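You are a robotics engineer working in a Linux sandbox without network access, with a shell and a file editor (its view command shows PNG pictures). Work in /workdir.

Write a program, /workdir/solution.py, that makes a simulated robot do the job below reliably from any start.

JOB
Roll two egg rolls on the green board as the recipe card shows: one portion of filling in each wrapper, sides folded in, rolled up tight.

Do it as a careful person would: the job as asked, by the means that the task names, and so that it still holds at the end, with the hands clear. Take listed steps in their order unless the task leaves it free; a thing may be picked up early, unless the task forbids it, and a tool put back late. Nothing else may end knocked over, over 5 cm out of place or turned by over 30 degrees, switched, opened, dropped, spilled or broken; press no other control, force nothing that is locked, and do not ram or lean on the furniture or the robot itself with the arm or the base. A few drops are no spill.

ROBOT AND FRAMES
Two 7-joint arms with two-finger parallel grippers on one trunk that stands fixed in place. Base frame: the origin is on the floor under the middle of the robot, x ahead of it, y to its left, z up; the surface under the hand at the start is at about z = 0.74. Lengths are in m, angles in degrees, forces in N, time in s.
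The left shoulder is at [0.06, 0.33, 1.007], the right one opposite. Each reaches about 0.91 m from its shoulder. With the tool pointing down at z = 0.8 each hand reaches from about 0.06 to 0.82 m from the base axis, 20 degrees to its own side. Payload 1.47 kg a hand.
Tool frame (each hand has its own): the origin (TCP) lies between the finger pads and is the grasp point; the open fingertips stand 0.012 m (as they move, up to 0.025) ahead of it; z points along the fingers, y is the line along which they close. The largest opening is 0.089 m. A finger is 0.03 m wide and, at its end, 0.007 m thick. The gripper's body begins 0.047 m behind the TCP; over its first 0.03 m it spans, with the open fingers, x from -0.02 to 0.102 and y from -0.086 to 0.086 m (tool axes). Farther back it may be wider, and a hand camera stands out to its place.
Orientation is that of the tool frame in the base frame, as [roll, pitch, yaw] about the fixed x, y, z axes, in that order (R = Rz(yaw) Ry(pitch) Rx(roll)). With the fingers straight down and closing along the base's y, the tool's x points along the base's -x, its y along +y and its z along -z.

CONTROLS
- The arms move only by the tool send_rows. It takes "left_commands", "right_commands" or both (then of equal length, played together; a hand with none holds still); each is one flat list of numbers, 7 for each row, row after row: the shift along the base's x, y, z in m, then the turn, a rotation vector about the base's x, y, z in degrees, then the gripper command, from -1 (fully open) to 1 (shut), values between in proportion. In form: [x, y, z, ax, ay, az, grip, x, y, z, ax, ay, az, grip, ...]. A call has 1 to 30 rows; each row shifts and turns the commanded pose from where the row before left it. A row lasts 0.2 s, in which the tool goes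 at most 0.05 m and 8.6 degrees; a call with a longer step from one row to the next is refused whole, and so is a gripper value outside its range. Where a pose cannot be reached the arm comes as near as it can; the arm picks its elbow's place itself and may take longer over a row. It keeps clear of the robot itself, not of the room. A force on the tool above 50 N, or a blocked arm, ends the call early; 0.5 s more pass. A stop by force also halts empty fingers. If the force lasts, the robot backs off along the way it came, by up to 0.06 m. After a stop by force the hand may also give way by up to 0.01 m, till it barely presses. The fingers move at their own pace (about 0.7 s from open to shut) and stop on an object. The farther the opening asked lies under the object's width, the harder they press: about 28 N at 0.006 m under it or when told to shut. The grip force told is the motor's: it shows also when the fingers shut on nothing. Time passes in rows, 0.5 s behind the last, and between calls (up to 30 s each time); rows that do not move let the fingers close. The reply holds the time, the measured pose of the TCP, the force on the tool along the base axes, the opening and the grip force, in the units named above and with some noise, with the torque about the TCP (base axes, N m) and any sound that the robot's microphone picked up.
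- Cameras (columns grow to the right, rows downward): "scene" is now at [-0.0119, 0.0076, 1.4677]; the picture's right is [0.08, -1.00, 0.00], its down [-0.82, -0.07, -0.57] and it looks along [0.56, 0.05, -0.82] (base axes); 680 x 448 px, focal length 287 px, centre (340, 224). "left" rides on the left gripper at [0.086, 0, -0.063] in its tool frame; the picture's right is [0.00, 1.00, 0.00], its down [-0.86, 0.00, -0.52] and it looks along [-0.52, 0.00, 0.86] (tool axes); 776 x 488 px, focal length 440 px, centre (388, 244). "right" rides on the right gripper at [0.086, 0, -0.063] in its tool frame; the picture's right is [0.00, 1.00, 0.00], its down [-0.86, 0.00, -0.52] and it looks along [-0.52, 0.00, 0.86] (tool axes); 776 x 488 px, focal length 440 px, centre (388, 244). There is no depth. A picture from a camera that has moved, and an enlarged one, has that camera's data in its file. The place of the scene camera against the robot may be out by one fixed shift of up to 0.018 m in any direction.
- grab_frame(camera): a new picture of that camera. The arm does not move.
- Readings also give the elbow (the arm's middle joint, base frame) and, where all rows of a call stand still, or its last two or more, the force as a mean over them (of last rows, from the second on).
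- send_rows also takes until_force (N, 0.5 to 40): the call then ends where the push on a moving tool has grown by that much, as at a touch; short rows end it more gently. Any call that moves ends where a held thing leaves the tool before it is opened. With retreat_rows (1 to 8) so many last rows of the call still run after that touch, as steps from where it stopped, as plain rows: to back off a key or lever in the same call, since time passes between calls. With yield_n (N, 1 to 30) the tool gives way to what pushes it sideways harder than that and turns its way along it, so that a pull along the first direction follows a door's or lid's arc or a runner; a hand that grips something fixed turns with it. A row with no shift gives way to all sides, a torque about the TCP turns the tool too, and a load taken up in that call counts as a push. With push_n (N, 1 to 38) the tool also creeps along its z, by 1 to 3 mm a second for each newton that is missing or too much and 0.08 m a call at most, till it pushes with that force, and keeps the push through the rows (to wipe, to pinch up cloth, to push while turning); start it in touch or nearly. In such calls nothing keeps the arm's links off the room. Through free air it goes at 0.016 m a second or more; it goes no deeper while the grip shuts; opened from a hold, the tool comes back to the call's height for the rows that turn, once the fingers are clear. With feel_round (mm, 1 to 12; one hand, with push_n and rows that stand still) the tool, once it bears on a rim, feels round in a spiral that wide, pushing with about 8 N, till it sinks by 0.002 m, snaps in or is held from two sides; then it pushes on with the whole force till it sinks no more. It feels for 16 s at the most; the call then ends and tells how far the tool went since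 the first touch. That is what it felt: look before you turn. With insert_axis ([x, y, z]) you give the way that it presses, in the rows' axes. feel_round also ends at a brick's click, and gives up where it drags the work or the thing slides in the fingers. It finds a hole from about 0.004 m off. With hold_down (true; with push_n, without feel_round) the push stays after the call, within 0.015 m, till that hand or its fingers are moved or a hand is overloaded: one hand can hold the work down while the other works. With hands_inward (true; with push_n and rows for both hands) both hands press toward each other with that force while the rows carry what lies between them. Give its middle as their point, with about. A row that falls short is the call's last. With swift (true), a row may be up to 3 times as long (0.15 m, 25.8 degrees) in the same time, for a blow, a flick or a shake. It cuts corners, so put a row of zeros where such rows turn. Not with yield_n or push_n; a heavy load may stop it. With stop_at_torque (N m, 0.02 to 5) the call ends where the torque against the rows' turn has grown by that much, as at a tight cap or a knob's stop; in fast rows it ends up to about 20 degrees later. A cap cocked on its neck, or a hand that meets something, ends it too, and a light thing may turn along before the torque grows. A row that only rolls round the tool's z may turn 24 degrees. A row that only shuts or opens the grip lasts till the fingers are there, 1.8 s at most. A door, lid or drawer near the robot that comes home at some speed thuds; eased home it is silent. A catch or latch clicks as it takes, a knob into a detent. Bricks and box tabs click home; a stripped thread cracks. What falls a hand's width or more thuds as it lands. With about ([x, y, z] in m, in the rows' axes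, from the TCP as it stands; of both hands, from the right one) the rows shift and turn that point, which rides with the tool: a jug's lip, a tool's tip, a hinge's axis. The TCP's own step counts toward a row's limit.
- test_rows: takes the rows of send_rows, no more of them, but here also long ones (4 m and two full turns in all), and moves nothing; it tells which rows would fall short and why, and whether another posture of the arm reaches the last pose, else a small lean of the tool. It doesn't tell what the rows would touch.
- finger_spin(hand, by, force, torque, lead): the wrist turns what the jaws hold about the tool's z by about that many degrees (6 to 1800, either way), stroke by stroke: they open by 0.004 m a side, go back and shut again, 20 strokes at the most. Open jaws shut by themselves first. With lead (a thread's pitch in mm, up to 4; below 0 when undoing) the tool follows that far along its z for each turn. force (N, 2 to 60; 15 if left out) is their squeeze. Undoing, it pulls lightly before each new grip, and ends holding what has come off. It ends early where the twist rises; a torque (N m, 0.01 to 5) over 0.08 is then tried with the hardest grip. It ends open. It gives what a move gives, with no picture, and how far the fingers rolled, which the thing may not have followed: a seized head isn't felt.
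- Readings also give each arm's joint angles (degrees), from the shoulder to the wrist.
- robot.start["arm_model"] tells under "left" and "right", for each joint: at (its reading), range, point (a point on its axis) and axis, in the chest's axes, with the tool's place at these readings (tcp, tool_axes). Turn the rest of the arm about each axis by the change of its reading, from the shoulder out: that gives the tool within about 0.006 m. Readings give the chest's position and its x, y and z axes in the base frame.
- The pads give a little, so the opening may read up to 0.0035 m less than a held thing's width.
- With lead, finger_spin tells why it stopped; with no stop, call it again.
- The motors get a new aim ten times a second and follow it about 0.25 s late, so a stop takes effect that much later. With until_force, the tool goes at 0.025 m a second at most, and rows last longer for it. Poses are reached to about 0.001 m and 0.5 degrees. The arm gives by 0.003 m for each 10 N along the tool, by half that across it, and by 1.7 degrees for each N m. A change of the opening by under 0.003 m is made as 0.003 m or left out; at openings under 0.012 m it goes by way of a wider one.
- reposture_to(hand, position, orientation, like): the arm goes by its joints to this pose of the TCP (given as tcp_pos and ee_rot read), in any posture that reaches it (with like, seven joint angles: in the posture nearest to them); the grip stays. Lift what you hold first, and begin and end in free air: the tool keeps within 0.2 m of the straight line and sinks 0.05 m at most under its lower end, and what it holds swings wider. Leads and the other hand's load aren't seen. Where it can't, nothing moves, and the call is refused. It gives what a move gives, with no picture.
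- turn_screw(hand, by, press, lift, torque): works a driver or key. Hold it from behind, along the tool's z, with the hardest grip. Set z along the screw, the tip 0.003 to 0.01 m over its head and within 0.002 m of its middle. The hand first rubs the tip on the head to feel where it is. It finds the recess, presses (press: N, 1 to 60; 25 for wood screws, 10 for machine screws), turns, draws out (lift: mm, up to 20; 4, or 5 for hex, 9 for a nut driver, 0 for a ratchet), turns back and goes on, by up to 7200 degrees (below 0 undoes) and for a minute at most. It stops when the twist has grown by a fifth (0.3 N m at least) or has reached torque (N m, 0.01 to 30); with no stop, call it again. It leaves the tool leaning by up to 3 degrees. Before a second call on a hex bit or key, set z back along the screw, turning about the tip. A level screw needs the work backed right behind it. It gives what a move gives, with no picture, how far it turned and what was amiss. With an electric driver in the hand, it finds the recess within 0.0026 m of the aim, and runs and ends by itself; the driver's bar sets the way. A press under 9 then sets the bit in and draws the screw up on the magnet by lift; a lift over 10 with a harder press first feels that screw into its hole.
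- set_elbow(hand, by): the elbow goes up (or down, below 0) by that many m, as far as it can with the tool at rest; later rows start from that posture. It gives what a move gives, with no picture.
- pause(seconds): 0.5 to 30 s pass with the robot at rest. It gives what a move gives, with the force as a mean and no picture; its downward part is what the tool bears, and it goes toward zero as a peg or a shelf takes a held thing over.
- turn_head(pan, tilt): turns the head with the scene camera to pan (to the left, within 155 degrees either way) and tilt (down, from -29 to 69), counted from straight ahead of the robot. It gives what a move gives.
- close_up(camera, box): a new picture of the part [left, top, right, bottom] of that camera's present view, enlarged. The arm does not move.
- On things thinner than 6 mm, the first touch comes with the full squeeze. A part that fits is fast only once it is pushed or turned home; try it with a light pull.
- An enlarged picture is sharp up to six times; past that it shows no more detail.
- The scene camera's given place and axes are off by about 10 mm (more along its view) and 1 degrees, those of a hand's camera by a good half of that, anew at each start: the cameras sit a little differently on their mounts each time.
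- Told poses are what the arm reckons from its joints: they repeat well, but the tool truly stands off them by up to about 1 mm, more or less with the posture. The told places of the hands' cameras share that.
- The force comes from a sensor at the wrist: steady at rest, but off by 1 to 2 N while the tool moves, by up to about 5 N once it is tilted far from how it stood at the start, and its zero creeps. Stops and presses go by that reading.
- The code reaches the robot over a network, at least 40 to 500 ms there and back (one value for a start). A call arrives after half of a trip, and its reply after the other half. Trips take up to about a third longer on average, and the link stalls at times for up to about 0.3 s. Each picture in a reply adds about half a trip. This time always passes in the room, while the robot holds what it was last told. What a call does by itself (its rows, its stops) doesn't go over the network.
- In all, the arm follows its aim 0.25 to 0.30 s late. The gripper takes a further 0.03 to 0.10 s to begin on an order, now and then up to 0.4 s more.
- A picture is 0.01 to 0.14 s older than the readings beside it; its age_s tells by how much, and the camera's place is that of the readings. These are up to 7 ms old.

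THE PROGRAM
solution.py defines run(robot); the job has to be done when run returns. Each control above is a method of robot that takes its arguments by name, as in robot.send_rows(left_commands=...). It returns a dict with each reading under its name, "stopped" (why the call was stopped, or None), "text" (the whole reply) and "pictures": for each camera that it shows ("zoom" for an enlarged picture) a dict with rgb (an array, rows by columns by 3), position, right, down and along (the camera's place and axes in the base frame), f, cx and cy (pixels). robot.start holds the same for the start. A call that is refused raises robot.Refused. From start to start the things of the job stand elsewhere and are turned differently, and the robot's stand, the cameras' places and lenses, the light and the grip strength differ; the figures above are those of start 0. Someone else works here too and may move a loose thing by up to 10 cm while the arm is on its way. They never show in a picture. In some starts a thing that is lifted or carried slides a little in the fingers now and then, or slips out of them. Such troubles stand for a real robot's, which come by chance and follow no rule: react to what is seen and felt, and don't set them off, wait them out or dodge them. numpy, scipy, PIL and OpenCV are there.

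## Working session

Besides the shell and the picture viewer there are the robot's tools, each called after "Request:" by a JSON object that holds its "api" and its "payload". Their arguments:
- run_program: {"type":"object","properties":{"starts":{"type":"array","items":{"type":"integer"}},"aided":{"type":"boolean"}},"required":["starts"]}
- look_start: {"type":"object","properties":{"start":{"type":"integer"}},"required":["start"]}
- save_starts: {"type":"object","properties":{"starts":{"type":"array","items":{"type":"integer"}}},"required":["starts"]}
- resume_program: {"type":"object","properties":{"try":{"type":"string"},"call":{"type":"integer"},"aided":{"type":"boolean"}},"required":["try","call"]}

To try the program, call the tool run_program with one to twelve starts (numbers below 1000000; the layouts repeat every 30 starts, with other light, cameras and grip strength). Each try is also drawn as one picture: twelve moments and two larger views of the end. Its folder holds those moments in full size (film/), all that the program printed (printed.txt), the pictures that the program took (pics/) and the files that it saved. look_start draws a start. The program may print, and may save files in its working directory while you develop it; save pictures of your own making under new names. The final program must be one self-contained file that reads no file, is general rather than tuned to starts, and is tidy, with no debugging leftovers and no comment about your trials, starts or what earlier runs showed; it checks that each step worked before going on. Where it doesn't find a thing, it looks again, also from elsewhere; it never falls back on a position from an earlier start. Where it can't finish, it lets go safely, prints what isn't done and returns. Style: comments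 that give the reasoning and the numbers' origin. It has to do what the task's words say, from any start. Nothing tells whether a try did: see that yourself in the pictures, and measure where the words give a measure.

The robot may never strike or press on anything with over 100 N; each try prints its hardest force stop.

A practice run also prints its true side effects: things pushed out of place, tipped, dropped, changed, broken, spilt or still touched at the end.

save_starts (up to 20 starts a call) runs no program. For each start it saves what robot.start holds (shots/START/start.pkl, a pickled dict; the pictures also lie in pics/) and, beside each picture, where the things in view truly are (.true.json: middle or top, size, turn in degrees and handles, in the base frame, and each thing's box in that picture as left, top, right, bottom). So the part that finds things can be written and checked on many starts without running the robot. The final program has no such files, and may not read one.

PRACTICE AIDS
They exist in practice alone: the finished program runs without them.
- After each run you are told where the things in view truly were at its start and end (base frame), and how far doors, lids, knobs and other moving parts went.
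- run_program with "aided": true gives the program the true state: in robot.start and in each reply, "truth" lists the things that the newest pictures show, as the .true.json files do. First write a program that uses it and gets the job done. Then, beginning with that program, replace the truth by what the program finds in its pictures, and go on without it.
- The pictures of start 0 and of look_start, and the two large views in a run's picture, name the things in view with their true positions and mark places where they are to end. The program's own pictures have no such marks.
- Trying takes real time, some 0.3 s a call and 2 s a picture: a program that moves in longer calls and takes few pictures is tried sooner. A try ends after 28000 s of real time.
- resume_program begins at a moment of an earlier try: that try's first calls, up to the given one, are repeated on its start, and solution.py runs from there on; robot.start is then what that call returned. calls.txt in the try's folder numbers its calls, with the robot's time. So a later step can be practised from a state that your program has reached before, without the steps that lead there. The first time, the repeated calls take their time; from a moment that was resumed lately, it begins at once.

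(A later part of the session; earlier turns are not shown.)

```bash
cd /workdir/dev2; sed -n 1,520p main.py
```

```text
"""Roll two egg rolls on the green board, by the four steps of the recipe card.

1. A filling is laid across each wrapper, near its front edge.
2. Each side of the wrapper is pinched up and folded to the middle, and the folds are pressed flat.
3. The hand is laid nearly level on the front of the packet and rolls it away from the robot, as a
   plank rolls a log, stroke by stroke.
4. Short strokes go on till the seam lies underneath.

A hand camera looks after every step, and what it shows decides the next. Lengths are in m, angles
in degrees, forces in N.
"""
import itertools
import re

import cv2
import numpy as np
from scipy.optimize import least_squares
from scipy.spatial.transform import Rotation

UP = np.array([0.0, 0.0, 1.0])

# Sizes of the things. Two square wrappers lie side by side, evenly about the board's middle.
TABLE_Z = 0.74
BOARD_HALF = np.array([0.14, 0.265])
BOARD_THICK = 0.012
BOARD_Z = TABLE_Z + BOARD_THICK
DISH_Z = TABLE_Z + 0.005
SHEET = 0.215
SHEET_THICK = 0.002
SHEET_PITCH = 0.25
FILLING_HEIGHT = 0.023                      # it is 0.095 long and 0.029 wide

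# Sizes that follow from them.
FRONT_GAP = 0.0265                          # front edge to filling's middle: a lip of 0.012 to tuck under
FOLDED_HALF = 0.055                         # sides that meet in the middle halve the wrapper's width
ROLL_RADIUS = 0.019                         # the filling's mean radius and three layers of wrapper
CLOSED = 0.06                               # a roll is 0.05 across, so one shorter than this has no tail
STATIONS = np.arange(-0.09, 0.091, 0.01)    # where along a wrapper its sides are measured

# The robot.
WIDEST = 0.0888
FINGER_HALF = 0.015
CAMERA_IN_TOOL = np.array([0.086, 0.0, -0.063])
CAMERA_AXES = np.array([[0.0, 1.0, 0.0], [-0.86, 0.0, -0.52], [-0.52, 0.0, 0.86]])   # right, down, along
REACH = 0.68                                # level distance from the shoulder, fingers down, with some to spare
NEAREST_X = 0.29                            # any nearer, and a level hand's wrist comes up against the trunk
WRIST_BEHIND = 0.24                         # from the fingertips back to the wrist's joints
CLEAR_Z = BOARD_Z + 0.085                   # the tallest thing on the board, a standing flap, is 0.06 high
PARKED_POSTURE = [0, -45, -30, 140, -20, 80, -20]
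LEVEL_POSTURE = [67, 10, 5, 145, -95, 70, 150]

# Fingers that come off soft dough also end a call with these words, though nothing was lost.
LET_GO = 'left the tool'


class GiveUp(Exception):
    """A step failed and there is no safe way to go on with it."""


# ---------------------------------------------------------------- geometry

def attitude(angles):
    """Tool orientation for (yaw, pitch, roll). All zero is fingers down; pitch -90 is fingers ahead."""
    return Rotation.from_euler('ZYX', angles, degrees=True).as_matrix() @ np.diag([1.0, -1.0, -1.0])


def tip_ahead(opening):
    """How far the fingertips stand ahead of the TCP: they swing on links, from 0.012 (open) to 0.025."""
    sideways = 0.0355 - (WIDEST - opening) / 2
    return np.sqrt(0.055 ** 2 - sideways ** 2) - 0.030


def tcp_for(point, angles, opening, offset=0.0):
    """TCP that puts the middle of the fingertips (or a point offset along tool x) at point."""
    return point - attitude(angles) @ [offset, 0.0, tip_ahead(opening)]


def nearest_turn(angle, to, period):
    """The angle, give or take whole periods, that lies nearest to another."""
    return to + (angle - to + period / 2) % period - period / 2


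def slope(x, y):
    """Median slope over all pairs, which ears and notches in an outline do not sway."""
    i, j = np.triu_indices(len(x), 1)
    return np.median((y[j] - y[i]) / (x[j] - x[i]))


class Frame:
    """A place and a heading: u runs the way of rolling, v to its left."""

    def __init__(self, origin, yaw):
        self.origin, self.yaw = np.array(origin, float), float(yaw)
        self.u = np.array([np.cos(np.radians(yaw)), np.sin(np.radians(yaw)), 0.0])
        self.v = np.cross(UP, self.u)

    def at(self, u=0.0, v=0.0, z=0.0):
        return self.origin + np.multiply.outer(u, self.u) + np.multiply.outer(v, self.v) + z * UP

    def local(self, points):
        return (points - self.origin) @ np.stack([self.u, self.v], 1)

    def moved(self, u=0.0, v=0.0, turn=0.0, z=0.0):
        return Frame(self.at(u, v, z), self.yaw + turn)

    def carried(self, old, new):
        """This frame, had it gone along with one that went from old to new."""
        return new.moved(*old.local(self.origin), self.yaw - old.yaw, self.origin[2] - old.origin[2])

    def gap_to(self, other):
        return np.linalg.norm(self.local(other.origin))


HEAD_PLAN = Frame([0.52, 0.05, BOARD_Z], 0)   # the middle of all that the hands can reach


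# ---------------------------------------------------------------- seeing

def morph(mask, operation, size):
    disc = cv2.getStructuringElement(cv2.MORPH_ELLIPSE, (size, size))
    return cv2.morphologyEx(mask.astype(np.uint8), operation, disc) > 0


def blobs(mask, least):
    """The connected parts of mask that have at least so many cells, largest first."""
    _, labels, stats, _ = cv2.connectedComponentsWithStats(mask.astype(np.uint8))
    areas = stats[1:, cv2.CC_STAT_AREA]
    return [labels == i + 1 for i in np.argsort(-areas) if areas[i] >= least]


def hull(mask):
    """Mask of the convex hull round all but the specks of mask."""
    inside, parts = np.zeros(mask.shape, np.uint8), blobs(mask, 400)
    if parts:
        cells = np.argwhere(np.any(parts, axis=0))[:, ::-1]
        cv2.fillConvexPoly(inside, cv2.convexHull(cells.astype(np.int32)), 1)
    return inside > 0


class View:
    """A picture with its camera; mount is the camera's shift and turn off its told pose."""

    def __init__(self, picture, mount=np.zeros(6)):
        self.picture = picture
        told = np.array([picture['right'], picture['down'], picture['along']]).T
        self.eye = np.array(picture['position']) + told @ mount[:3]
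        self.axes = told @ Rotation.from_rotvec(mount[3:]).as_matrix()
        self.focal, self.centre = picture['f'], np.array([picture['cx'], picture['cy']]) - 0.5

    def pixels(self, points):
        local = (points - self.eye) @ self.axes
        return self.centre + self.focal * local[..., :2] / np.maximum(local[..., 2:], 1e-3)

    def ground(self, pixels, z):
        """Where the pixels' rays meet the level z."""
        rays = np.c_[(pixels - self.centre) / self.focal, np.ones(len(pixels))] @ self.axes.T
        return self.eye + rays * (z - self.eye[2]) / rays[:, 2:]


class Plan:
    """A view redrawn from above on the level of a frame, in cells of 1 mm: rows along u, columns along v."""

    def __init__(self, view, frame, half):
        self.frame, self.half = frame, np.array(half)
        self.u, self.v = np.meshgrid(*[np.arange(-h, h, 0.001) for h in half], indexing='ij')
        pixels = view.pixels(frame.at(self.u, self.v)).astype(np.float32)
        rgb = cv2.remap(np.array(view.picture['rgb'], np.float32), pixels, None, cv2.INTER_LINEAR)
        red, green, blue = np.log(cv2.GaussianBlur(rgb, (0, 0), 0.8) + 4).transpose(2, 0, 1)
        # Colour ratios hold in light and shade. ln(R/G) and ln(G/B) are about 0.1 and 0.2 on a wrapper,
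        # 0.3 and 0.5 on the table's wood; ln(R/G) is -0.5 on the board.
        self.hue = np.dstack([red - green, green - blue])
        self.board = (red - green < -0.2) & (green - blue > -0.15)
        self.wood = red - blue > 0.6
        # The fingers are nearly black, as is all outside the picture.
        self.lit = green > np.log(48)
        # Pink: red over green, less the yellowness that wrapper and wood have too.
        self.pink = red - green - 0.6 * (green - blue)

    def metres(self, cells):
        return np.asarray(cells) * 0.001 - self.half

    def rectangle(self, mask):
        """Frame (u along the short side, heading ahead) and sides of the least box round mask."""
        corners = self.metres(cv2.boxPoints(cv2.minAreaRect(np.argwhere(mask).astype(np.float32))))
        sides = sorted([corners[1] - corners[0], corners[2] - corners[1]], key=np.linalg.norm)
        turn = nearest_turn(np.degrees(np.arctan2(sides[0][1], sides[0][0])), 0, 180)
        return self.frame.moved(*corners.mean(0), turn), np.linalg.norm(sides, axis=1)

    def dough(self):
        """Mask of the wrapper nearest the plan's middle, or None. Even rolled up it covers 5000 cells."""
        over_board = hull(self.board)
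        pieces = blobs(morph(over_board & self.lit & ~self.board, cv2.MORPH_OPEN, 5), 3000)
        if not pieces:
            return None
        piece = min(pieces, key=lambda piece: np.hypot(self.u[piece].mean(), self.v[piece].mean()))
        # What hangs over the board's edge is told from the wood by the hue of the rest. The floor has
        # that hue too, so a part larger than the rest is not believed.
        alike = np.linalg.norm(self.hue - np.median(self.hue[piece], axis=0), axis=2) < 0.13
        grown = blobs(piece | morph(piece | (alike & self.lit & ~over_board), cv2.MORPH_OPEN, 7), 3000)
        whole = max(grown, key=lambda blob: (blob & piece).sum())
        return whole if whole.sum() < 2 * piece.sum() else piece

    def pink_mask(self):
        """Cells that are pinker than what lies around them (a filling: by 0.1 to 0.3), and by how much."""
        smooth = cv2.GaussianBlur(np.where(self.lit, np.maximum(self.pink, -0.05), 0), (0, 0), 1.5)
        levels = np.clip((smooth + 0.1) * 500, 0, 255).astype(np.uint8)
        # A median over three times the filling's width gives the ground, whatever the colour cast.
        excess = (levels.astype(float) - cv2.medianBlur(levels, 91)) / 500
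        # Closing bridges the shreds of green and white in the meat.
        return morph((excess > 0.07) & self.lit, cv2.MORPH_CLOSE, 11), excess

    def fillings(self):
        """Frames of all pink things of a filling's size, v along their length."""
        mask, excess = self.pink_mask()
        found = []
        for blob in blobs(morph(mask, cv2.MORPH_OPEN, 5), 1000):
            frame, (width, length) = self.rectangle(blob)
            if 0.018 < width < 0.045 and 0.075 < length < 0.115 and np.percentile(excess[blob], 85) > 0.12:
                found.append(frame)
        return found


def sheet_outline(view, guess):
    """First fit of a flat wrapper near guess and the pixels where it borders on the board, or None."""
    plan = Plan(view, guess.moved(z=SHEET_THICK / 2), (0.2, 0.2))
    sheet = plan.dough()
    # The picture may cut a part off, and a camera that sits 0.05 off along its view errs by 40 % in area.
    if sheet is None or not 0.5 < sheet.sum() * 1e-6 / SHEET ** 2 < 1.5:
        return None
    frame, _ = plan.rectangle(sheet)
    border = (sheet & morph(plan.board, cv2.MORPH_DILATE, 3)) | (plan.board & morph(sheet, cv2.MORPH_DILATE, 3))
    pixels = view.pixels(plan.frame.at(*plan.metres(np.argwhere(border)[::4]).T))
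    return Frame(frame.at(z=-SHEET_THICK / 2), nearest_turn(frame.yaw, guess.yaw, 90)), pixels


def fit_square(views, outlines, start, mount=None):
    """Fit the wrapper's square to its outline in some views, and the camera's mount if none is given.

    Returns the frame, the mount and the typical miss.
    """
    # A hand camera sits off by some 5 mm, twice that along its view, and by 0.01 rad.
    spread = np.array([0.005, 0.005, 0.01, 0.01, 0.01, 0.01])

    def unpack(x):
        return start.moved(x[0], x[1], 100 * x[2]), x[3:] if mount is None else mount

    def misses(x):
        frame, camera = unpack(x)
        points = [View(view.picture, camera).ground(pixels, BOARD_Z + SHEET_THICK / 2)
                  for view, pixels in zip(views, outlines)]
        return np.abs(frame.local(np.vstack(points))).max(1) - SHEET / 2

    def costs(x):
        # Neighbouring pixels err alike, so all together count as 60 readings good to 1 mm. Far
        # misses count less.
        off = misses(x) / 0.001
        return np.r_[off / (1 + off ** 2) ** 0.25 * np.sqrt(60 / len(off)), unpack(x)[1] / spread]

    best = least_squares(costs, np.zeros(9 if mount is None else 3), x_scale=0.01).x
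    return (*unpack(best), np.percentile(np.abs(misses(best)), 75))


def side_gaps(view, sheet, side):
    """The wrapper's frame, and how far out from its middle line one side (1 left, -1 right) lies at STATIONS.

    Folding drags the wrapper about, so the frame is taken anew from the far edge and the other side.
    """
    plan = Plan(view, sheet.moved(z=SHEET_THICK), (0.2, 0.2))
    mask = plan.dough()
    if mask is None:
        raise GiveUp('the wrapper is out of sight')
    u, v = plan.metres(np.argwhere(mask)).T
    this, other = [np.array([np.max(way * v[np.abs(u - a) < 0.003], initial=0) for a in STATIONS])
                   for way in (side, -side)]
    other_is_flat = np.median(other) > 0.085
    middle = side * ((SHEET / 2 if other_is_flat else FOLDED_HALF) - other)
    turn = slope(STATIONS, middle)
    shift = np.median(middle - turn * STATIONS)
    far = np.median([np.max(u[np.abs(v - shift - b) < 0.003], initial=0) for b in (-0.03, 0, 0.03)])
    return sheet.moved(far - SHEET / 2, shift, np.degrees(turn)), this - side * (shift + turn * STATIONS)


class Packet:
    """A folded or part-rolled wrapper as seen from above, found from a guess at its frame and length.

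    frame: at the middle of its near end, heading along it. length: from there to the far edge.
    width: across the filling. tail_off: v of the far edge's middle. pink: (u, v) of bare filling.
    """

    def __init__(self, view, frame, length):
        # Each pass redraws the view square to the heading that the last one found.
        for _ in range(3):
            # The outline that counts is that of the roll, at about the filling's middle height.
            plan = Plan(view, frame.moved(u=length / 2, z=0.015), (0.2, 0.16))
            mask = plan.dough()
            if mask is None:
                raise GiveUp('the wrapper is out of sight')
            cells = np.argwhere(mask)
            u, v = plan.metres(cells).T
            head = v[u < np.percentile(u, 0.5) + 0.05]
            middle = (head.min() + head.max()) / 2
            # The ends of the roll are ragged, so near and far edge are taken from the middle 0.07.
            columns = np.unique(cells[np.abs(v - middle) < 0.035, 1])[::2]
            if len(columns) < 20:
                raise GiveUp('the wrapper is out of shape')
            first = mask[:, columns].argmax(0)
            last = len(mask) - 1 - mask[::-1, columns].argmax(0)
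            # A long packet shows its heading best by its centre line, a short one by its near edge.
            rows = np.arange(int(np.median(first)) + 10, int(np.median(last)) - 10, 2)
            if len(rows) > 80:
                turn = slope(rows, np.array([np.flatnonzero(mask[row]).mean() for row in rows]))
            else:
                turn = -slope(columns, first)
            near, far = np.median([first, last], axis=1) * 0.001 - plan.half[0]
            # The far edge lies on the board, so it is sighted down to that level.
            edge = view.ground(view.pixels(plan.frame.at(far, middle))[None], BOARD_Z + 2 * SHEET_THICK)[0]
            frame = plan.frame.moved(near, middle, np.degrees(np.arctan(turn)), z=-0.015)
            length = frame.local(edge)[0]
        self.frame, self.length = frame, length
        self.width = head.max() - head.min()
        self.tail_off = np.mean(v[u > far - 0.02]) - middle
        spots = blobs(plan.pink_mask()[0] & mask, 400)
        self.pink = frame.local(plan.frame.at(*plan.metres(np.argwhere(spots[0])).T)) if spots else None

    @property
    def core(self):
        """u of the filling's middle. Its far face shows at first; later it is a radius from the near end."""
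        if self.pink is not None:
            return np.percentile(self.pink[:, 0], 95) - 0.012
        return 0.028 if self.length > 0.135 else 0.024

    def corners(self):
        return [self.frame.at(u, v) for u in (0, self.length) for v in (-self.width / 2, self.width / 2)]


# ---------------------------------------------------------------- moving

class Hand:
    """One arm with its camera."""

    def __init__(self, robot, side):
        self.robot, self.side, self.reading = robot, side, robot.start
        self.sign = 1 if side == 'left' else -1
        self.shoulder = np.array(robot.start['chest position']) + robot.start['arm_model'][side]['point'][0]
        # The last joint is at mid range at yaw 0, which the left hand nears from below and the
        # right from above.
        self.angles = np.array([nearest_turn(self.read('ee_rot')[2], -180 * self.sign, 360), 0.0, 0.0])
        self.opening = WIDEST
        self.mount = np.zeros(6)
        self.parked = self.level = False

    def read(self, name):
        return np.array(self.reading[f'{self.side}_{name}'])

    @property
    def pos(self):
        return self.read('tcp_pos')

    @property
    def rot(self):
        return Rotation.from_euler('xyz', self.read('ee_rot'), degrees=True).as_matrix()

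    @property
    def tip(self):
        return self.pos + self.rot[:, 2] * tip_ahead(self.read('width'))

    @property
    def height(self):
        """How high over the board the lower corners of the fingertips stand, with the hand level."""
        return (self.tip - FINGER_HALF * self.rot[:, 0])[2] - BOARD_Z

    def reaches(self, point):
        return 0.2 < np.linalg.norm((point - self.shoulder)[:2]) < REACH

    def turn_to(self, angles):
        return np.degrees(Rotation.from_matrix(attitude(angles) @ self.rot.T).magnitude())

    def send(self, steps, **options):
        """Play steps (shift, turn, opening); returns why they were stopped, or None."""
        self.parked = False
        rows = [[*shift, *turn, np.clip(1 - 2 * opening / WIDEST, -1, 1)] for shift, turn, opening in steps]
        self.opening = steps[-1][2]
        for first in range(0, len(rows), 30):
            commands = np.ravel(rows[first:first + 30]).tolist()
            try:
                self.reading = self.robot.send_rows(**{f'{self.side}_commands': commands}, **options)
            except self.robot.Refused as refusal:
                raise GiveUp(f'the {self.side} arm refused a move: {refusal}') from None
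            if self.reading['stopped']:
                return self.reading['stopped']
        return None

    def steps_through(self, poses, start=None):
        """Steps through poses (TCP, angles, opening), from start or else the present pose."""
        steps = []
        pos, rot = (self.pos, self.rot) if start is None else (start[0], attitude(start[1]))
        for target, angles, opening in poses:
            turn = Rotation.from_matrix(attitude(angles) @ rot.T).as_rotvec(degrees=True)
            steps.append((target - pos, turn, opening))
            pos, rot = target, attitude(angles)
        return steps

    def follow(self, route):
        """Go along the legs (TCP, angles, opening, metres a row) that route() gives; a stop asks it anew."""
        for _ in range(5):
            turned = Rotation.from_matrix(self.rot @ attitude((0, 0, 0))).as_euler('ZYX', degrees=True)
            turned[0] = nearest_turn(turned[0], self.angles[0], 360)
            self.angles = turned
            poses = [(self.pos, turned, self.opening)]
            for *end, step in route():
                start = poses[-1]
                # A row may turn by 8.6 degrees, and the fingers go 0.025 in its time.
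                count = int(max(np.linalg.norm(end[0] - start[0]) / step, np.linalg.norm(end[1] - start[1]) / 7.5,
                                abs(end[2] - start[2]) / 0.015)) + 1
                # Later legs begin with a row at rest, which keeps the lagging arm from cutting corners.
                poses += [tuple(a + (b - a) * t for a, b in zip(start, end))
                          for t in np.linspace(0, 1, count + 1)[len(poses) == 1:]]
            stopped = self.send(self.steps_through(poses[1:]))
            target, angles, _ = poses[-1]
            self.angles = min((pose[1] for pose in poses), key=self.turn_to)
            if stopped and LET_GO not in stopped:
                raise GiveUp(f'the {self.side} arm met something: {stopped}')
            if not stopped and np.linalg.norm(target - self.pos) < 0.004 and self.turn_to(angles) < 3:
                self.angles = angles
                return
        raise GiveUp(f'the {self.side} arm does not reach {np.round(target, 3)}')

    def move(self, target, angles=None, opening=None, step=0.04):
        """Go straight to a pose; what is left out stays as it is."""
        leg = (target, np.array(self.angles if angles is None else angles, float),
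               self.opening if opening is None else opening, step)
        self.follow(lambda: [leg])

    def grip(self, *openings):
        """Stand still and go through these openings, one a row."""
        self.send([(np.zeros(3), np.zeros(3), opening) for opening in openings])

    def touch(self, depth, force):
        """Sink by depth at the most, till the push grows by force; tells whether it did."""
        floor = self.pos[2] - depth
        for _ in range(3):
            depth = self.pos[2] - floor
            # A stop takes effect a row late, so the rows are short: 2 mm.
            count = max(int(np.ceil(depth / 0.002)), 1)
            stopped = self.send([(-UP * depth / count, np.zeros(3), self.opening)] * count, until_force=force)
            if not stopped or LET_GO not in stopped:
                break
        return stopped is not None

    def press(self, force, shift=np.zeros(3), turn=0.0, rows=3, opening=None):
        """Shift and turn (about the vertical) in so many rows while pushing straight down."""
        openings = np.linspace(self.opening, self.opening if opening is None else opening, rows + 1)[1:]
        self.push_through([(shift / rows, UP * turn / rows, width) for width in openings], force)
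        self.angles = self.angles + [turn, 0, 0]

    def push_through(self, steps, force):
        """Play steps while pushing straight down; after a harmless stop, go on with the next row."""
        while steps:
            stopped = self.send(steps[:30], push_n=float(force), insert_axis=[0, 0, -1])
            if stopped and LET_GO not in stopped:
                raise GiveUp(f'the {self.side} arm met something: {stopped}')
            row = re.search(r'row (\d+)', stopped or '')
            steps = steps[max(int(row[1]), 1) if row else 30:]

    def travel(self, target, angles, opening=WIDEST, safe_z=TABLE_Z + 0.11):
        """Up, across and down, so that the fingers clear all that lies on the table."""
        angles = np.array(angles, float)
        if (angles[1] < -45) != self.level:
            self.change_posture()

        def route():
            legs = []
            if np.linalg.norm((target - self.pos)[:2]) > 0.004 or self.turn_to(angles) > 3:
                if self.pos[2] < safe_z - 0.005:
                    legs.append((np.r_[self.pos[:2], safe_z], self.angles, self.opening, 0.03))
                legs.append((np.r_[target[:2], max(target[2], safe_z)], angles, opening, 0.04))
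            return legs + [(target, angles, opening, 0.02)]

        self.follow(route)

    def change_posture(self):
        """Go from fingers down to fingers ahead or back, in the free room in front of the robot."""
        porch, ahead = np.array([0.35, 0.0, TABLE_Z + 0.21]), np.array([0.0, -72.0, 0.0])
        self.travel(porch, ahead if self.level else (0, 0, 0), safe_z=TABLE_Z + 0.15)
        if self.level:
            self.move(porch, (0, 0, 0))
        # Left to itself the arm would hang its wrist into the table or swing its elbow back into the
        # head's mast. The level posture has both on top, and rows keep them there.
        elif not self.reposture(porch, ahead, LEVEL_POSTURE):
            self.move(porch, ahead)
        self.level = not self.level

    def reposture(self, target, angles, joints):
        """Go by the joints to a pose, in the posture nearest to joints; tells whether it could."""
        orientation = Rotation.from_matrix(attitude(angles)).as_euler('xyz', degrees=True)
        try:
            self.reading = self.robot.reposture_to(hand=self.side, position=target.tolist(),
                                                   orientation=orientation.tolist(), like=joints)
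        except self.robot.Refused:
            return False
        self.angles = np.array(angles, float)
        return True

    def park(self):
        """Go out of the head's view and the other arm's way."""
        if self.parked:
            return
        # Things are only ever held low over the table, so this is the place to let go of them.
        if self.opening < 0.04:
            self.grip(0.045, 0.045)
        place = np.array([0.27, 0.53 * self.sign, TABLE_Z + 0.28])
        try:
            self.travel(place, (0, 0, 0), safe_z=TABLE_Z + 0.17)
        except GiveUp:
            if not self.reposture(place, (0, 0, 0), PARKED_POSTURE):
                raise
        self.parked, self.level = True, False

    def look(self, eye=None, angles=None):
        """A view from here, or with the camera at eye."""
```

```bash
cd /workdir/dev2; sed -n 520,1160p main.py
```

```text
        """A view from here, or with the camera at eye."""
        if eye is not None:
            self.travel(eye - attitude(angles) @ (CAMERA_IN_TOOL + self.mount[:3] @ CAMERA_AXES), angles)
        return View(self.robot.grab_frame(camera=self.side)['pictures'][self.side], self.mount)

    def look_at_sheet(self, frame, yaw=None):
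        """A view from 0.3 over frame, which takes in a whole wrapper between and beyond the fingers."""
        yaw = frame.yaw if yaw is None else yaw
        return self.look(Frame(frame.origin, yaw).at(u=0.06, z=0.3), (yaw, -15, 0))


# ---------------------------------------------------------------- the job

class Cook:
    """The recipe. Wrapper 0 is the right one, wrapper 1 the left."""

    def __init__(self, robot):
        self.robot = robot
        self.hands = [Hand(robot, 'left'), Hand(robot, 'right')]
        self.board = None
        self.table = HEAD_PLAN  # where the head's plan truly lies
        self.sheets = {}        # frames of the flat wrappers
        self.placed = {}        # fillings that lie where they belong
        self.leads = []         # places where other fillings were seen
        self.searches = itertools.cycle([(self.overview, 0), (self.survey, -0.02), (self.survey, 0.1),
                                         (self.overview, 1), (self.overview, 2), (self.overview, 3)])
        self.packets = {}       # the folded wrappers as last seen
        self.index = 0          # the wrapper being folded or rolled

    def note(self, what, **things):
        pass

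    def use(self, hand):
        """One hand works at a time; the other is parked."""
        for other in self.hands:
            if other is not hand:
                other.park()
        return hand

    def nearest_hand(self, point):
        return min(self.hands, key=lambda hand: np.linalg.norm(point - hand.shoulder))

    # -- finding the board and the wrappers

    def overview(self, aim):
        """Plan of the table from the head, turned one of four ways (0: as it stands)."""
        self.use(None)
        if aim:
            self.robot.turn_head(pan=(0, -25, 25)[aim - 1], tilt=52)
        view = View(self.robot.grab_frame(camera='scene')['pictures']['scene'])
        plan = Plan(view, HEAD_PLAN, (0.42, 0.65))
        plan.frame = self.table
        return plan

    def survey(self, ahead):
        """Plan, from the right hand, of the table beyond the board's right end."""
        spot = self.board.moved(ahead, -0.4)
        return Plan(self.use(self.hands[1]).look_at_sheet(spot), spot, (0.25, 0.3))

    def find_board(self, wanted):
        """Find the board with the head, and on it the flat wrappers that are wanted."""
        for plan in map(self.overview, range(4)):
            # Beside two wrappers of 46000 cells each, 56000 cells of the board show.
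            for green in blobs(plan.board, 20000)[:1]:
                board, size = plan.rectangle(green)
                patches = blobs(morph(hull(green) & ~green, cv2.MORPH_OPEN, 15), 30000)
                frames = [plan.rectangle(patch)[0] for patch in patches]
                sheets = {int(board.local(f.origin)[1] > 0): Frame(f.origin, nearest_turn(f.yaw, board.yaw, 90))
                          for f in frames}
                if np.abs(size / (2 * BOARD_HALF) - 1).max() < 0.15 and all(index in sheets for index in wanted):
                    self.put_board(board)
                    self.sheets.update({index: sheets[index] for index in wanted})
                    self.leads = self.free_fillings(plan, board)
                    return
        raise GiveUp('the green board with its wrappers is not in sight')

    def put_board(self, board):
        """Take a new place for the board, and for all that lies on it."""
        old, self.board = self.board, board
        self.sheets = {index: frame.carried(old, board) for index, frame in self.sheets.items()}
        self.placed = {index: frame.carried(old, board) for index, frame in self.placed.items()}
        for packet in self.packets.values():
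            packet.frame = packet.frame.carried(old, board)

    def put_sheet(self, index, frame):
        """Take a wrapper's place from a hand camera, and with it the board's, which is then good to 2 mm."""
        self.put_board(frame.moved(v=(0.5 - index) * SHEET_PITCH))
        self.sheets[index] = frame

    def board_moved(self, view):
        """Whether a hand's view shows that someone has moved the board; if so, the head has found it anew."""
        plan = Plan(view, self.board, BOARD_HALF + 0.08)
        beyond = np.maximum(np.abs(plan.u) - BOARD_HALF[0], np.abs(plan.v) - BOARD_HALF[1])
        # Its side faces may show up to their height beyond its outline. 2000 cells more are a strip of 0.01.
        wrong = (plan.board & (beyond > BOARD_THICK)) | (plan.wood & ~hull(plan.board) & (beyond < -BOARD_THICK))
        if (wrong & plan.lit).sum() < 2000:
            return False
        old = self.board
        self.find_board([])
        self.note('moved', by=old.local(self.board.origin), turn=self.board.yaw - old.yaw)
        return old.gap_to(self.board) > 0.01 or abs(old.yaw - self.board.yaw) > 3

    def calibrate(self, hand, index):
        """Find how the hand's camera sits: its error turns with the hand, and the wrapper does not."""
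        self.use(hand)
        for attempt in range(4):
            guess = self.sheets[index]
            way = guess.origin - hand.shoulder
            bearing = np.degrees(np.arctan2(way[1], way[0]))
            views = [hand.look_at_sheet(guess, bearing + turn) for turn in (-75, 0, 75)]
            found = [sheet_outline(view, guess) for view in views]
            if all(found):
                frame, mount, miss = fit_square(views, [pixels for _, pixels in found], found[1][0])
                # A pixel spans 0.7 mm here.
                if miss < 0.0012:
                    hand.mount, seen = mount, self.board
                    self.note('calibrated', hand=hand, frame=frame, miss=miss)
                    self.put_sheet(index, frame)
                    # The head may have been out by 0.05; this tells by how much.
                    self.table = self.table.carried(seen, self.board)
                    return
            # The next views are aimed by these and by the head in turn.
            if any(found) and attempt % 2 == 0:
                self.sheets[index] = next(filter(None, found))[0]
            else:
                self.find_board([index])
        raise GiveUp(f'the {hand.side} camera does not make out a wrapper')

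    def view_sheet(self, hand, index):
        """A view of a wrapper that is not yet rolled, wherever the board has gone."""
        for _ in range(3):
            view = self.use(hand).look_at_sheet(self.sheets[index])
            if not self.board_moved(view):
                return view
        raise GiveUp('the board does not lie still')

    def measure_sheet(self, hand, index):
        """Find a flat wrapper's place anew; returns the view."""
        for _ in range(3):
            view = self.view_sheet(hand, index)
            found = sheet_outline(view, self.sheets[index])
            if found:
                frame, _, miss = fit_square([view], [found[1]], found[0], hand.mount)
                if miss < 0.002:
                    self.put_sheet(index, frame)
                    self.note('sheet', frame=frame, miss=miss)
                    return view
            self.find_board([index])
        raise GiveUp('the wrapper does not lie flat and in sight')

    # -- step 1: filling near the front

    def floor_under(self, point):
        """Height of what a filling lies on there: a wrapper, or the dish."""
        return BOARD_Z + SHEET_THICK if (np.abs(self.board.local(point)) < BOARD_HALF).all() else DISH_Z

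    def free_fillings(self, plan, near):
        """The fillings in a plan that are in reach and not yet in place, the nearest to a frame first."""
        found = [f for f in plan.fillings() if all(f.gap_to(other) > 0.05 for other in self.placed.values())
                 and any(hand.reaches(f.origin) for hand in self.hands)]
        return sorted(found, key=near.gap_to)

    def next_lead(self):
        """A place where a filling was seen. With none left, the head and the right hand search in turn."""
        for _ in range(7):
            if self.leads:
                return self.leads.pop(0)
            search, where = next(self.searches)
            self.leads = self.free_fillings(search(where), self.board)
        raise GiveUp('no filling is in sight')

    def look_for_strays(self):
        """A filling is not where it should be: what the head sees now goes before the older leads."""
        seen = self.free_fillings(self.overview(0), self.board)
        self.leads = seen + [old for old in self.leads if all(old.gap_to(new) > 0.04 for new in seen)]

    @staticmethod
    def grip_angles(hand, frame):
        """Fingers across a filling; of the two ways round, that with the camera toward the other arm."""
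        return nearest_turn(frame.yaw + 90, -60 * hand.sign, 180), 0, 0

    def hover(self, hand, filling):
        """Go over the filling nearest to this one's place; returns it as seen from there, or None."""
        self.use(hand)
        for _ in range(3):
            floor = self.floor_under(filling.origin)
            hand.travel(np.r_[filling.origin[:2], floor + 0.11], self.grip_angles(hand, filling))
            below = Frame(np.r_[filling.origin[:2], floor + FILLING_HEIGHT / 2], filling.yaw)
            # The plan is wide enough for a filling that someone has moved by 0.1.
            found = self.free_fillings(Plan(hand.look(), below, (0.16, 0.16)), below)
            if not found:
                self.look_for_strays()
                break
            filling = found[0]
            self.note('filling', frame=filling)
            # Only from nearly straight above does the filling's own height not shift it.
            if filling.gap_to(below) < 0.03:
                return filling
            if not hand.reaches(filling.origin):
                self.leads.insert(0, filling)
                break
        return None

    def grasp(self, hand, filling, firmly):
        """Take the filling across its middle; tells whether the fingers feel it."""
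        floor, angles = self.floor_under(filling.origin), self.grip_angles(hand, filling)
        # An opening of 0.048 leaves 0.01 a side, and fits between two fillings in the dish.
        hand.move(tcp_for(filling.at(z=0.025), angles, 0.048), angles, 0.048)
        # The tips grow by 2 mm as they shut, so they stop 4 mm over the floor.
        if hand.touch(hand.tip[2] - floor - 0.004, 1.5):
            hand.move(hand.pos + 0.002 * UP)
        # If they stopped far higher, they stand on something.
        if hand.tip[2] < floor + 0.014:
            # A filling dents from 7 N on, and jaws that meet more than 3 N squeeze with 20 N. So they come
            # in by their least step of 3 mm, and aim 0.7 mm narrower each time till they just feel it.
            # The narrowest openings are for a filling that stands on edge.
            hand.grip(0.04, 0.036)
            for opening in np.arange(0.0267, 0.0205, -0.0007):
                hand.grip(opening + 0.0062, opening + 0.0031, opening)
                self.note('grip', hand=hand)
                # A hard squeeze eases off as the filling gives, so it is read again.
                if hand.read('grasp_force') > 4:
                    hand.grip(opening, opening)
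                if hand.read('grasp_force') > (1.05 if firmly else 0.65):
                    return True
        hand.grip(0.045)
        return False

    def carry(self, hand, filling, goal, firmly):
        """Take the filling to goal. It goes low, so that a slip does no harm; the next look shows one."""
        if self.grasp(hand, filling, firmly):
            over_floor = hand.tip[2] - self.floor_under(hand.tip)
            angles = np.array(self.grip_angles(hand, goal))
            down = tcp_for(goal.at(z=SHEET_THICK + over_floor + 0.0005), angles, hand.opening)
            # This just clears the dish's rim and another filling.
            high = down[2] + 0.032
            hand.follow(lambda: [(np.r_[hand.pos[:2], high], hand.angles, hand.opening, 0.015),
                                 (np.r_[down[:2], high], angles, hand.opening, 0.025)])
            hand.touch(hand.pos[2] - down[2], 2.5)
            hand.grip(0.032, 0.038, 0.045)
        hand.move(hand.pos + 0.06 * UP, step=0.02)

    def fetch(self, goal, viewer, firmly):
        """Follow the leads to a filling and carry it to goal, by way of the other wrapper if need be."""
        for _ in range(8):
            lead = self.next_lead()
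            hand = min((hand for hand in self.hands if hand.reaches(lead.origin)),
                       key=lambda hand: (not hand.reaches(goal.origin), hand is not viewer))
            filling = self.hover(hand, lead)
            if filling is None:
                continue
            # Should the carry fail, the filling is most likely still here.
            self.leads.insert(0, filling)
            if hand.reaches(goal.origin):
                self.carry(hand, filling, goal, firmly)
                return
            if self.placed:
                break
            # Only the other hand reaches the goal: set the filling down where both do.
            relay = goal.moved(v=hand.sign * SHEET_PITCH)
            self.carry(hand, filling, relay, firmly)
            self.leads.insert(0, relay)
        raise GiveUp('no filling can be brought to the wrapper')

    def fill(self, index):
        """See to it that one filling lies across the wrapper near its front; returns the last view."""
        def on_sheet(filling):
            return np.abs(self.sheets[index].local(filling.origin)).max() < SHEET / 2 + 0.02

        self.placed.pop(index, None)
        mended = 0
        for attempt in range(12):
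            viewer = self.nearest_hand(self.sheets[index].origin)
            view = self.measure_sheet(viewer, index)
            goal = self.sheets[index].moved(u=FRONT_GAP - SHEET / 2)
            plan = Plan(view, self.sheets[index].moved(z=SHEET_THICK + FILLING_HEIGHT / 2), (0.2, 0.2))
            lying = [f for f in self.free_fillings(plan, goal) if on_sheet(f)]
            if lying:
                self.leads = [f for f in self.leads if not on_sheet(f)]
                off, skew = goal.local(lying[0].origin), nearest_turn(lying[0].yaw - goal.yaw, 0, 180)
                self.note('placed', frame=lying[0], off=off, skew=skew)
                # The folds leave 7 mm at each end, and this slanting view errs by 3 mm. Each new grip
                # may dent the filling, so the bar drops.
                if max(*np.abs(off) / 0.005, abs(skew) / 4) < 1 + 0.3 * mended:
                    self.placed[index] = lying[0]
                    return view
                mended += 1
                self.leads = lying + self.leads
< truncated lines 289-372 >
..., angles, opening, safe_z=CLEAR_Z)
        hand.touch(0.02, 2.5)
        hand.press(force)

    def packet_in(self, view, guess, length):
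        packet = Packet(view, guess, length)
        self.note('packet', packet=packet)
        if packet.length > SHEET + 0.03 or abs(packet.frame.yaw - self.board.yaw) > 55:
            raise GiveUp('the wrapper is out of shape')
        self.packets[self.index] = packet
        return packet

    # -- steps 3 and 4: front edge over, roll; tight, seam down

    def look_at_packet(self, hand, packet):
        """Measure the packet from over its near end, again if that is not where it was thought to be."""
        self.use(hand)
        for _ in range(6):
            guess = packet.frame
            view = hand.look(guess.at(u=0.015, z=0.25), (guess.yaw, -50, 0))
            if self.board_moved(view):
                continue
            packet = self.packet_in(view, guess, packet.length)
            u, v = guess.local(packet.frame.origin)
            # Beyond these bounds the picture's lower edge or a finger may cut the outline.
            if -0.018 < u < 0.05 and abs(v) < 0.03:
                return packet
        raise GiveUp('the wrapper is out of sight')

    def far_corner(self, packet):
        """How far ahead of the board's middle the tail reaches."""
        return self.board.local(packet.frame.at(packet.length, np.array([-FOLDED_HALF, FOLDED_HALF])))[:, 0].max()

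    def cramped(self, packet):
        """Whether the filling hangs over the board's edge, or the next stroke could take the roll over it."""
        near, aside = self.board.local(packet.frame.origin)
        return near < -0.15 or abs(aside) > 0.215 or self.far_corner(packet) > (0.132 if packet.length > 0.185 else 0.1)

    def strain(self, hand, frame, length):
        """By how far the wrist would leave its free room in rolling a packet up from frame."""
        wrist = frame.at(np.linspace(0, length + 0.04, 4) - WRIST_BEHIND)
        own, other = [np.linalg.norm((wrist - h.shoulder)[:, :2], axis=1) for h in self.hands[::hand.sign]]
        # The elbow folds to 0.28 and stretches to 0.61, and the other shoulder needs 0.22. The wrist's
        # joints stay within their range while the line of rolling passes 0.2 inward of the own shoulder.
        inward = hand.sign * frame.local(hand.shoulder)[1]
        return max(0.28 - own.min(), own.max() - 0.61, 0.22 - other.min(), 0.2 - inward,
                   3 * (NEAREST_X - frame.origin[0]), 0)

    def lane(self, packet):
        """The hand to roll with, and the nearest place and heading on the board at which it can."""
        # A packet's middle line keeps 0.08 from the board's ends. The right one is rolled first, and keeps
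        # off the flat left wrapper; the farther left the board lies, the more room it has to leave.
        room = (-0.18, 0.185 if self.index else np.clip(-0.04 - self.board.origin[1], -0.165, -0.115))
        others = [corner for index, other in self.packets.items() if index != self.index for corner in other.corners()]
        frame, length = packet.frame, packet.length
        # The tail creeps ahead in rolling, so it should end 0.06 short of the board's far edge.
        tails = (min(self.far_corner(packet), 0.08), 0.095, 0.11, 0.12)
        choices = []
        for far, v, turn in itertools.product(tails, np.arange(*room, 0.01), range(-30, 31, 3)):
            end = self.board.moved(far - FOLDED_HALF * abs(np.sin(np.radians(turn))), v, turn)
            goal = end.moved(u=-length)
            within = room[0] - 0.005 < self.board.local(goal.origin)[1] < room[1]
            # The gripper is 0.086 wide each way.
            if within and all(abs(goal.local(corner)[1]) > 0.1 for corner in others):
                way = goal.gap_to(frame) + np.linalg.norm(end.origin - frame.at(length))
                # Room for the arm counts most, then room for the tail, then the way to slide.
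                cost = way + 0.003 * abs(turn) + 10 * max(far - 0.08, 0)
                choices += [(cost + 20 * self.strain(hand, goal, length), hand, goal) for hand in self.hands]
        if not choices:
            raise GiveUp('there is no room on the board to roll it')
        return min(choices, key=lambda choice: choice[0])[1:]

    def line_up(self, packet):
        """Slide the packet by its tail to where a hand can roll it; returns that hand and the packet."""
        roller, goal = self.lane(packet)
        self.note('lane', hand=roller, frame=goal, length=packet.length)
        frame = packet.frame
        # The fingers take hold beyond the roll, short of the far edge, and over the board.
        near = self.board.local(frame.origin)[0]
        hold = min(np.clip(0.1, -0.11 - near, max(0.125 - near, 0.06)), packet.length - 0.012)
        hand = self.use(self.nearest_hand((frame.at(hold) + goal.at(hold)) / 2))
        # Pads grip dough better than the board does, so a light push takes it along.
        self.press_tail(hand, frame.moved(u=hold), 0.07, 3)
        shift, turn = goal.at(hold) - frame.at(hold), goal.yaw - frame.yaw
        hand.press(3, shift, turn, rows=int(max(np.linalg.norm(shift) / 0.006, abs(turn) / 1.5)) + 1)
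        hand.move(hand.pos + 0.03 * UP, step=0.008)
        packet.frame = goal
        return roller, self.look_at_packet(roller, packet)

    def come_down(self, hand, spot, angles, opening):
        """Bring the fingertips' lower corners down to spot; returns what the force sensor reads in free air."""
        # The fingers start wide, over the standing flaps, and gather them in on the way.
        above = np.r_[spot[:2], BOARD_Z + 0.068]
        hand.travel(tcp_for(above, angles, WIDEST, -FINGER_HALF), angles, safe_z=CLEAR_Z)
        # With the hand level the sensor reads some newtons off.
        hand.grip(WIDEST, WIDEST, WIDEST)
        free = hand.read('contact_force')
        self.note('free', hand=hand)
        hand.move(tcp_for(spot, angles, opening, -FINGER_HALF), opening=opening, step=0.006)
        return free

    def lay_flaps(self, hand, packet):
        """Press the flaps' front corners onto the lip, which lays the flaps down on the filling.

        Flaps that stand up are not caught under the roll: they stick out at its ends, or let it spring open.
        """
        # The tips come down 2.5 mm short of the filling, on the flaps' middles. With the fingers 20 degrees
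        # down, the gripper's body stays over the board's level.
        spot = packet.frame.at(packet.core - 0.017, 0, 0.028)
        free = self.come_down(hand, spot, (packet.frame.yaw, -70, 0), self.p['tuck'])
        hand.touch(0.02, 4)
        hand.press(12 + free[2])
        self.note('tuck', height=hand.height, force=hand.read('contact_force') - free)
        hand.move(hand.pos + 0.03 * UP - 0.01 * packet.frame.u, step=0.004)
        return self.look_at_packet(hand, packet)

    def stroke(self, hand, core, top, lead, advance, noses, pace):
        """Roll the packet, whose filling is at core, on by advance under the fingers' narrow sides.

        The tips come down to about top, by lead ahead of the filling's middle. noses: how far the
        fingers point down at the start and at the end. pace: how far the roll goes in a row.
        Returns how far it was rolled, and how far it may have slid on the board meanwhile.
        """
        # The fingers bear near both ends of the filling, so that it rolls straight. 6 N on each make the
        # wrapper hug it, and stay under the 7 N that would dent it.
        opening, force = 0.065, 12

        def pose(rolled):
            # The tip rides round with the roll till the finger's side is tangent, then unwinds from it.
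            nose = np.radians(np.interp(rolled, [0, advance], noses))
            angles = np.array([core.yaw, np.degrees(nose) - 90, 0])
            turned = np.arcsin(lead / ROLL_RADIUS) + rolled / ROLL_RADIUS
            contact = min(turned, nose)
            unwound = ROLL_RADIUS * (turned - contact)
            tip = core.at(rolled + ROLL_RADIUS * np.sin(contact) + unwound * np.cos(nose), 0,
                          top + ROLL_RADIUS * (np.cos(contact) - 1) - unwound * np.sin(nose))
            return tcp_for(tip, angles, opening, -FINGER_HALF), angles, opening

        poses = [pose(rolled) for rolled in np.linspace(0, advance, int(advance / pace) + 2)]
        steps = hand.steps_through(poses[1:], poses[0])
        free = self.come_down(hand, core.at(lead, 0, top), poses[0][1], opening)
        # Tips that sink lower than the filling is high have missed it. Under 0.02 the gripper's body
        # would meet the board.
        hand.touch(hand.height - 0.021, 2.5)
        on_top = hand.height > FILLING_HEIGHT
        if on_top:
            hand.press(force + free[2], rows=2)
        done, sliding, part = 0, False, round(0.02 / pace)
        while on_top and done < len(steps):
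            self.note('stroke', hand=hand, frame=core, height=hand.height)
            # After each 0.02: dough slides on the board from 0.4 of the load on, an arm that lags is
            # stuck, and tips close to the board have lost the roll.
            push = hand.read('contact_force') - free
            sliding = done > 0 and -push @ core.u > 0.38 * max(push[2], 5)
            stuck = (poses[done][0] - hand.pos) @ core.u > 0.012
            if sliding or stuck or hand.height < (0.01 if done else 0.02):
                self.note('abort', done=done, sliding=sliding)
                break
            hand.push_through(steps[done:done + part], force + free[2])
            done = min(done + part, len(steps))
        self.note('stroke', hand=hand, frame=core, height=hand.height)
        # A slow lift lets the roll settle instead of springing back.
        hand.angles = poses[done][1]
        hand.move(hand.pos + 0.016 * UP, step=0.002)
        return advance * done / len(steps), 0.015 * sliding

    def next_stroke(self, hand, packet, seam, bias):
        """The stroke that suits how much is rolled up. seam: how far the far edge is from the near end."""
        frame = packet.frame.moved(u=packet.core + bias)
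        # Each half turn takes up 0.055 of the length. Under 8 degrees of nose the wrist nears the table;
        # far over 14 the fingers squeeze the filling out backward. The first two strokes go slowly, so
        # that the front edge has time to tuck under. 0.069 is all that the fingers' length allows.
        if packet.length > 0.185:
            return self.stroke(hand, frame, 0.036, *self.p['flip'], (8, 15), 0.002)
        if packet.length > 0.135:
            return self.stroke(hand, frame, 0.048, 0, 0.069, (12, 14), 0.0025)
        # The roll stops just past the seam. Any farther, and that would come up behind and open.
        advance = np.clip(seam - packet.core + 0.004, 0.01, 0.069)
        return self.stroke(hand, frame, 0.048, -0.002, advance, (10, 14), 0.005)

    def roll_up(self, packet):
        """Roll till no tail is left and the seam is underneath; returns the hand that did it."""
        hand, packet = self.line_up(packet)
        bias, seam, finishing, mishaps, flaps_down = 0.0, packet.length, 0, 0, False
        # Three strokes close a roll; the rest are for the seam and for a roll that springs back.
        for _ in range(12):
            try:
                # A packet that nears the board's edge is drawn back while there is enough tail to hold.
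                if seam > 0.07 and (self.cramped(packet) or self.strain(hand, packet.frame, packet.length) > 0.07):
                    hand, packet = self.line_up(packet)
                    seam = packet.length
                if packet.length > 0.185 and not flaps_down:
                    packet, flaps_down = self.lay_flaps(hand, packet), True
                rolled, slid = self.next_stroke(hand, packet, seam, bias)
            except GiveUp:
                mishaps += 1
                if mishaps > 2:
                    raise
                self.note('mishap')
                rolled, slid = 0, 0
            edge = self.board.local(packet.frame.at(seam))
            finishing += packet.length < CLOSED
            # The roll may stay or spring back, so the camera goes halfway.
            packet.frame, packet.length = packet.frame.moved(u=rolled / 2), packet.length - rolled / 2
            packet = self.look_at_packet(hand, packet)
            # Once the far edge is hidden under the roll, it is taken to lie where it last lay.
            before, seam = seam, min(packet.frame.local(self.board.at(*edge))[0] + slid, packet.length - 0.003)
            if packet.length > CLOSED + 0.012 or (packet.length > CLOSED and seam > packet.length - 0.012):
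                seam = packet.length
            self.note('seam', seam=round(seam, 3))
            # Done when the roll rests on its seam, or keeps rocking back onto the strip just before it.
            if seam < packet.length / 2 + 0.014 or (finishing > 2 and packet.length < CLOSED):
                return hand
            if before - seam > 0.025 or packet.length < CLOSED:
                bias = 0.0
            else:
                # Fingers set too far back shove the roll at once; too far ahead, they lose it later.
                bias = np.clip(bias + (0.006 if rolled < 0.03 else -0.003), -0.005, 0.015)
        raise GiveUp('the roll would not close')

    # -- the whole

    def work(self):
        self.find_board([0, 1])
        self.calibrate(self.hands[0], 1)
        self.calibrate(self.hands[1], 0)
        undone, rollers = {}, {}
        # The left wrapper is filled first, as its filling may have to go by way of the right one.
        try:
            self.fill(1)
        except GiveUp as trouble:
            undone[1] = trouble
        for index in sorted({0, 1} - set(undone)):
            self.index = index
            try:
                rollers[index] = self.roll_up(self.fold_sides(index))
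            except GiveUp as trouble:
                undone[index] = trouble
        # The first roll has lain unwatched beside the work on the second.
        self.index = 0
        try:
            if 0 in rollers:
                packet = self.look_at_packet(rollers[0], self.packets[0])
                if packet.length > CLOSED + 0.012:
                    self.roll_up(packet)
        except GiveUp as trouble:
            undone[0] = trouble
        for index, trouble in undone.items():
            print(f'Not done: the {("right", "left")[index]} roll: {trouble}')

    def clear(self):
        """Let go and take both hands away, the one at work first."""
        for hand in sorted(self.hands, key=lambda hand: hand.pos[2]):
            try:
                hand.park()
            except GiveUp as trouble:
                print(f'Not done: moving clear: {trouble}')


def run(robot):
    cook = Cook(robot)
    try:
        cook.work()
    except GiveUp as trouble:
        print(f'Not done: both rolls: {trouble}')
    finally:
        cook.clear()
```

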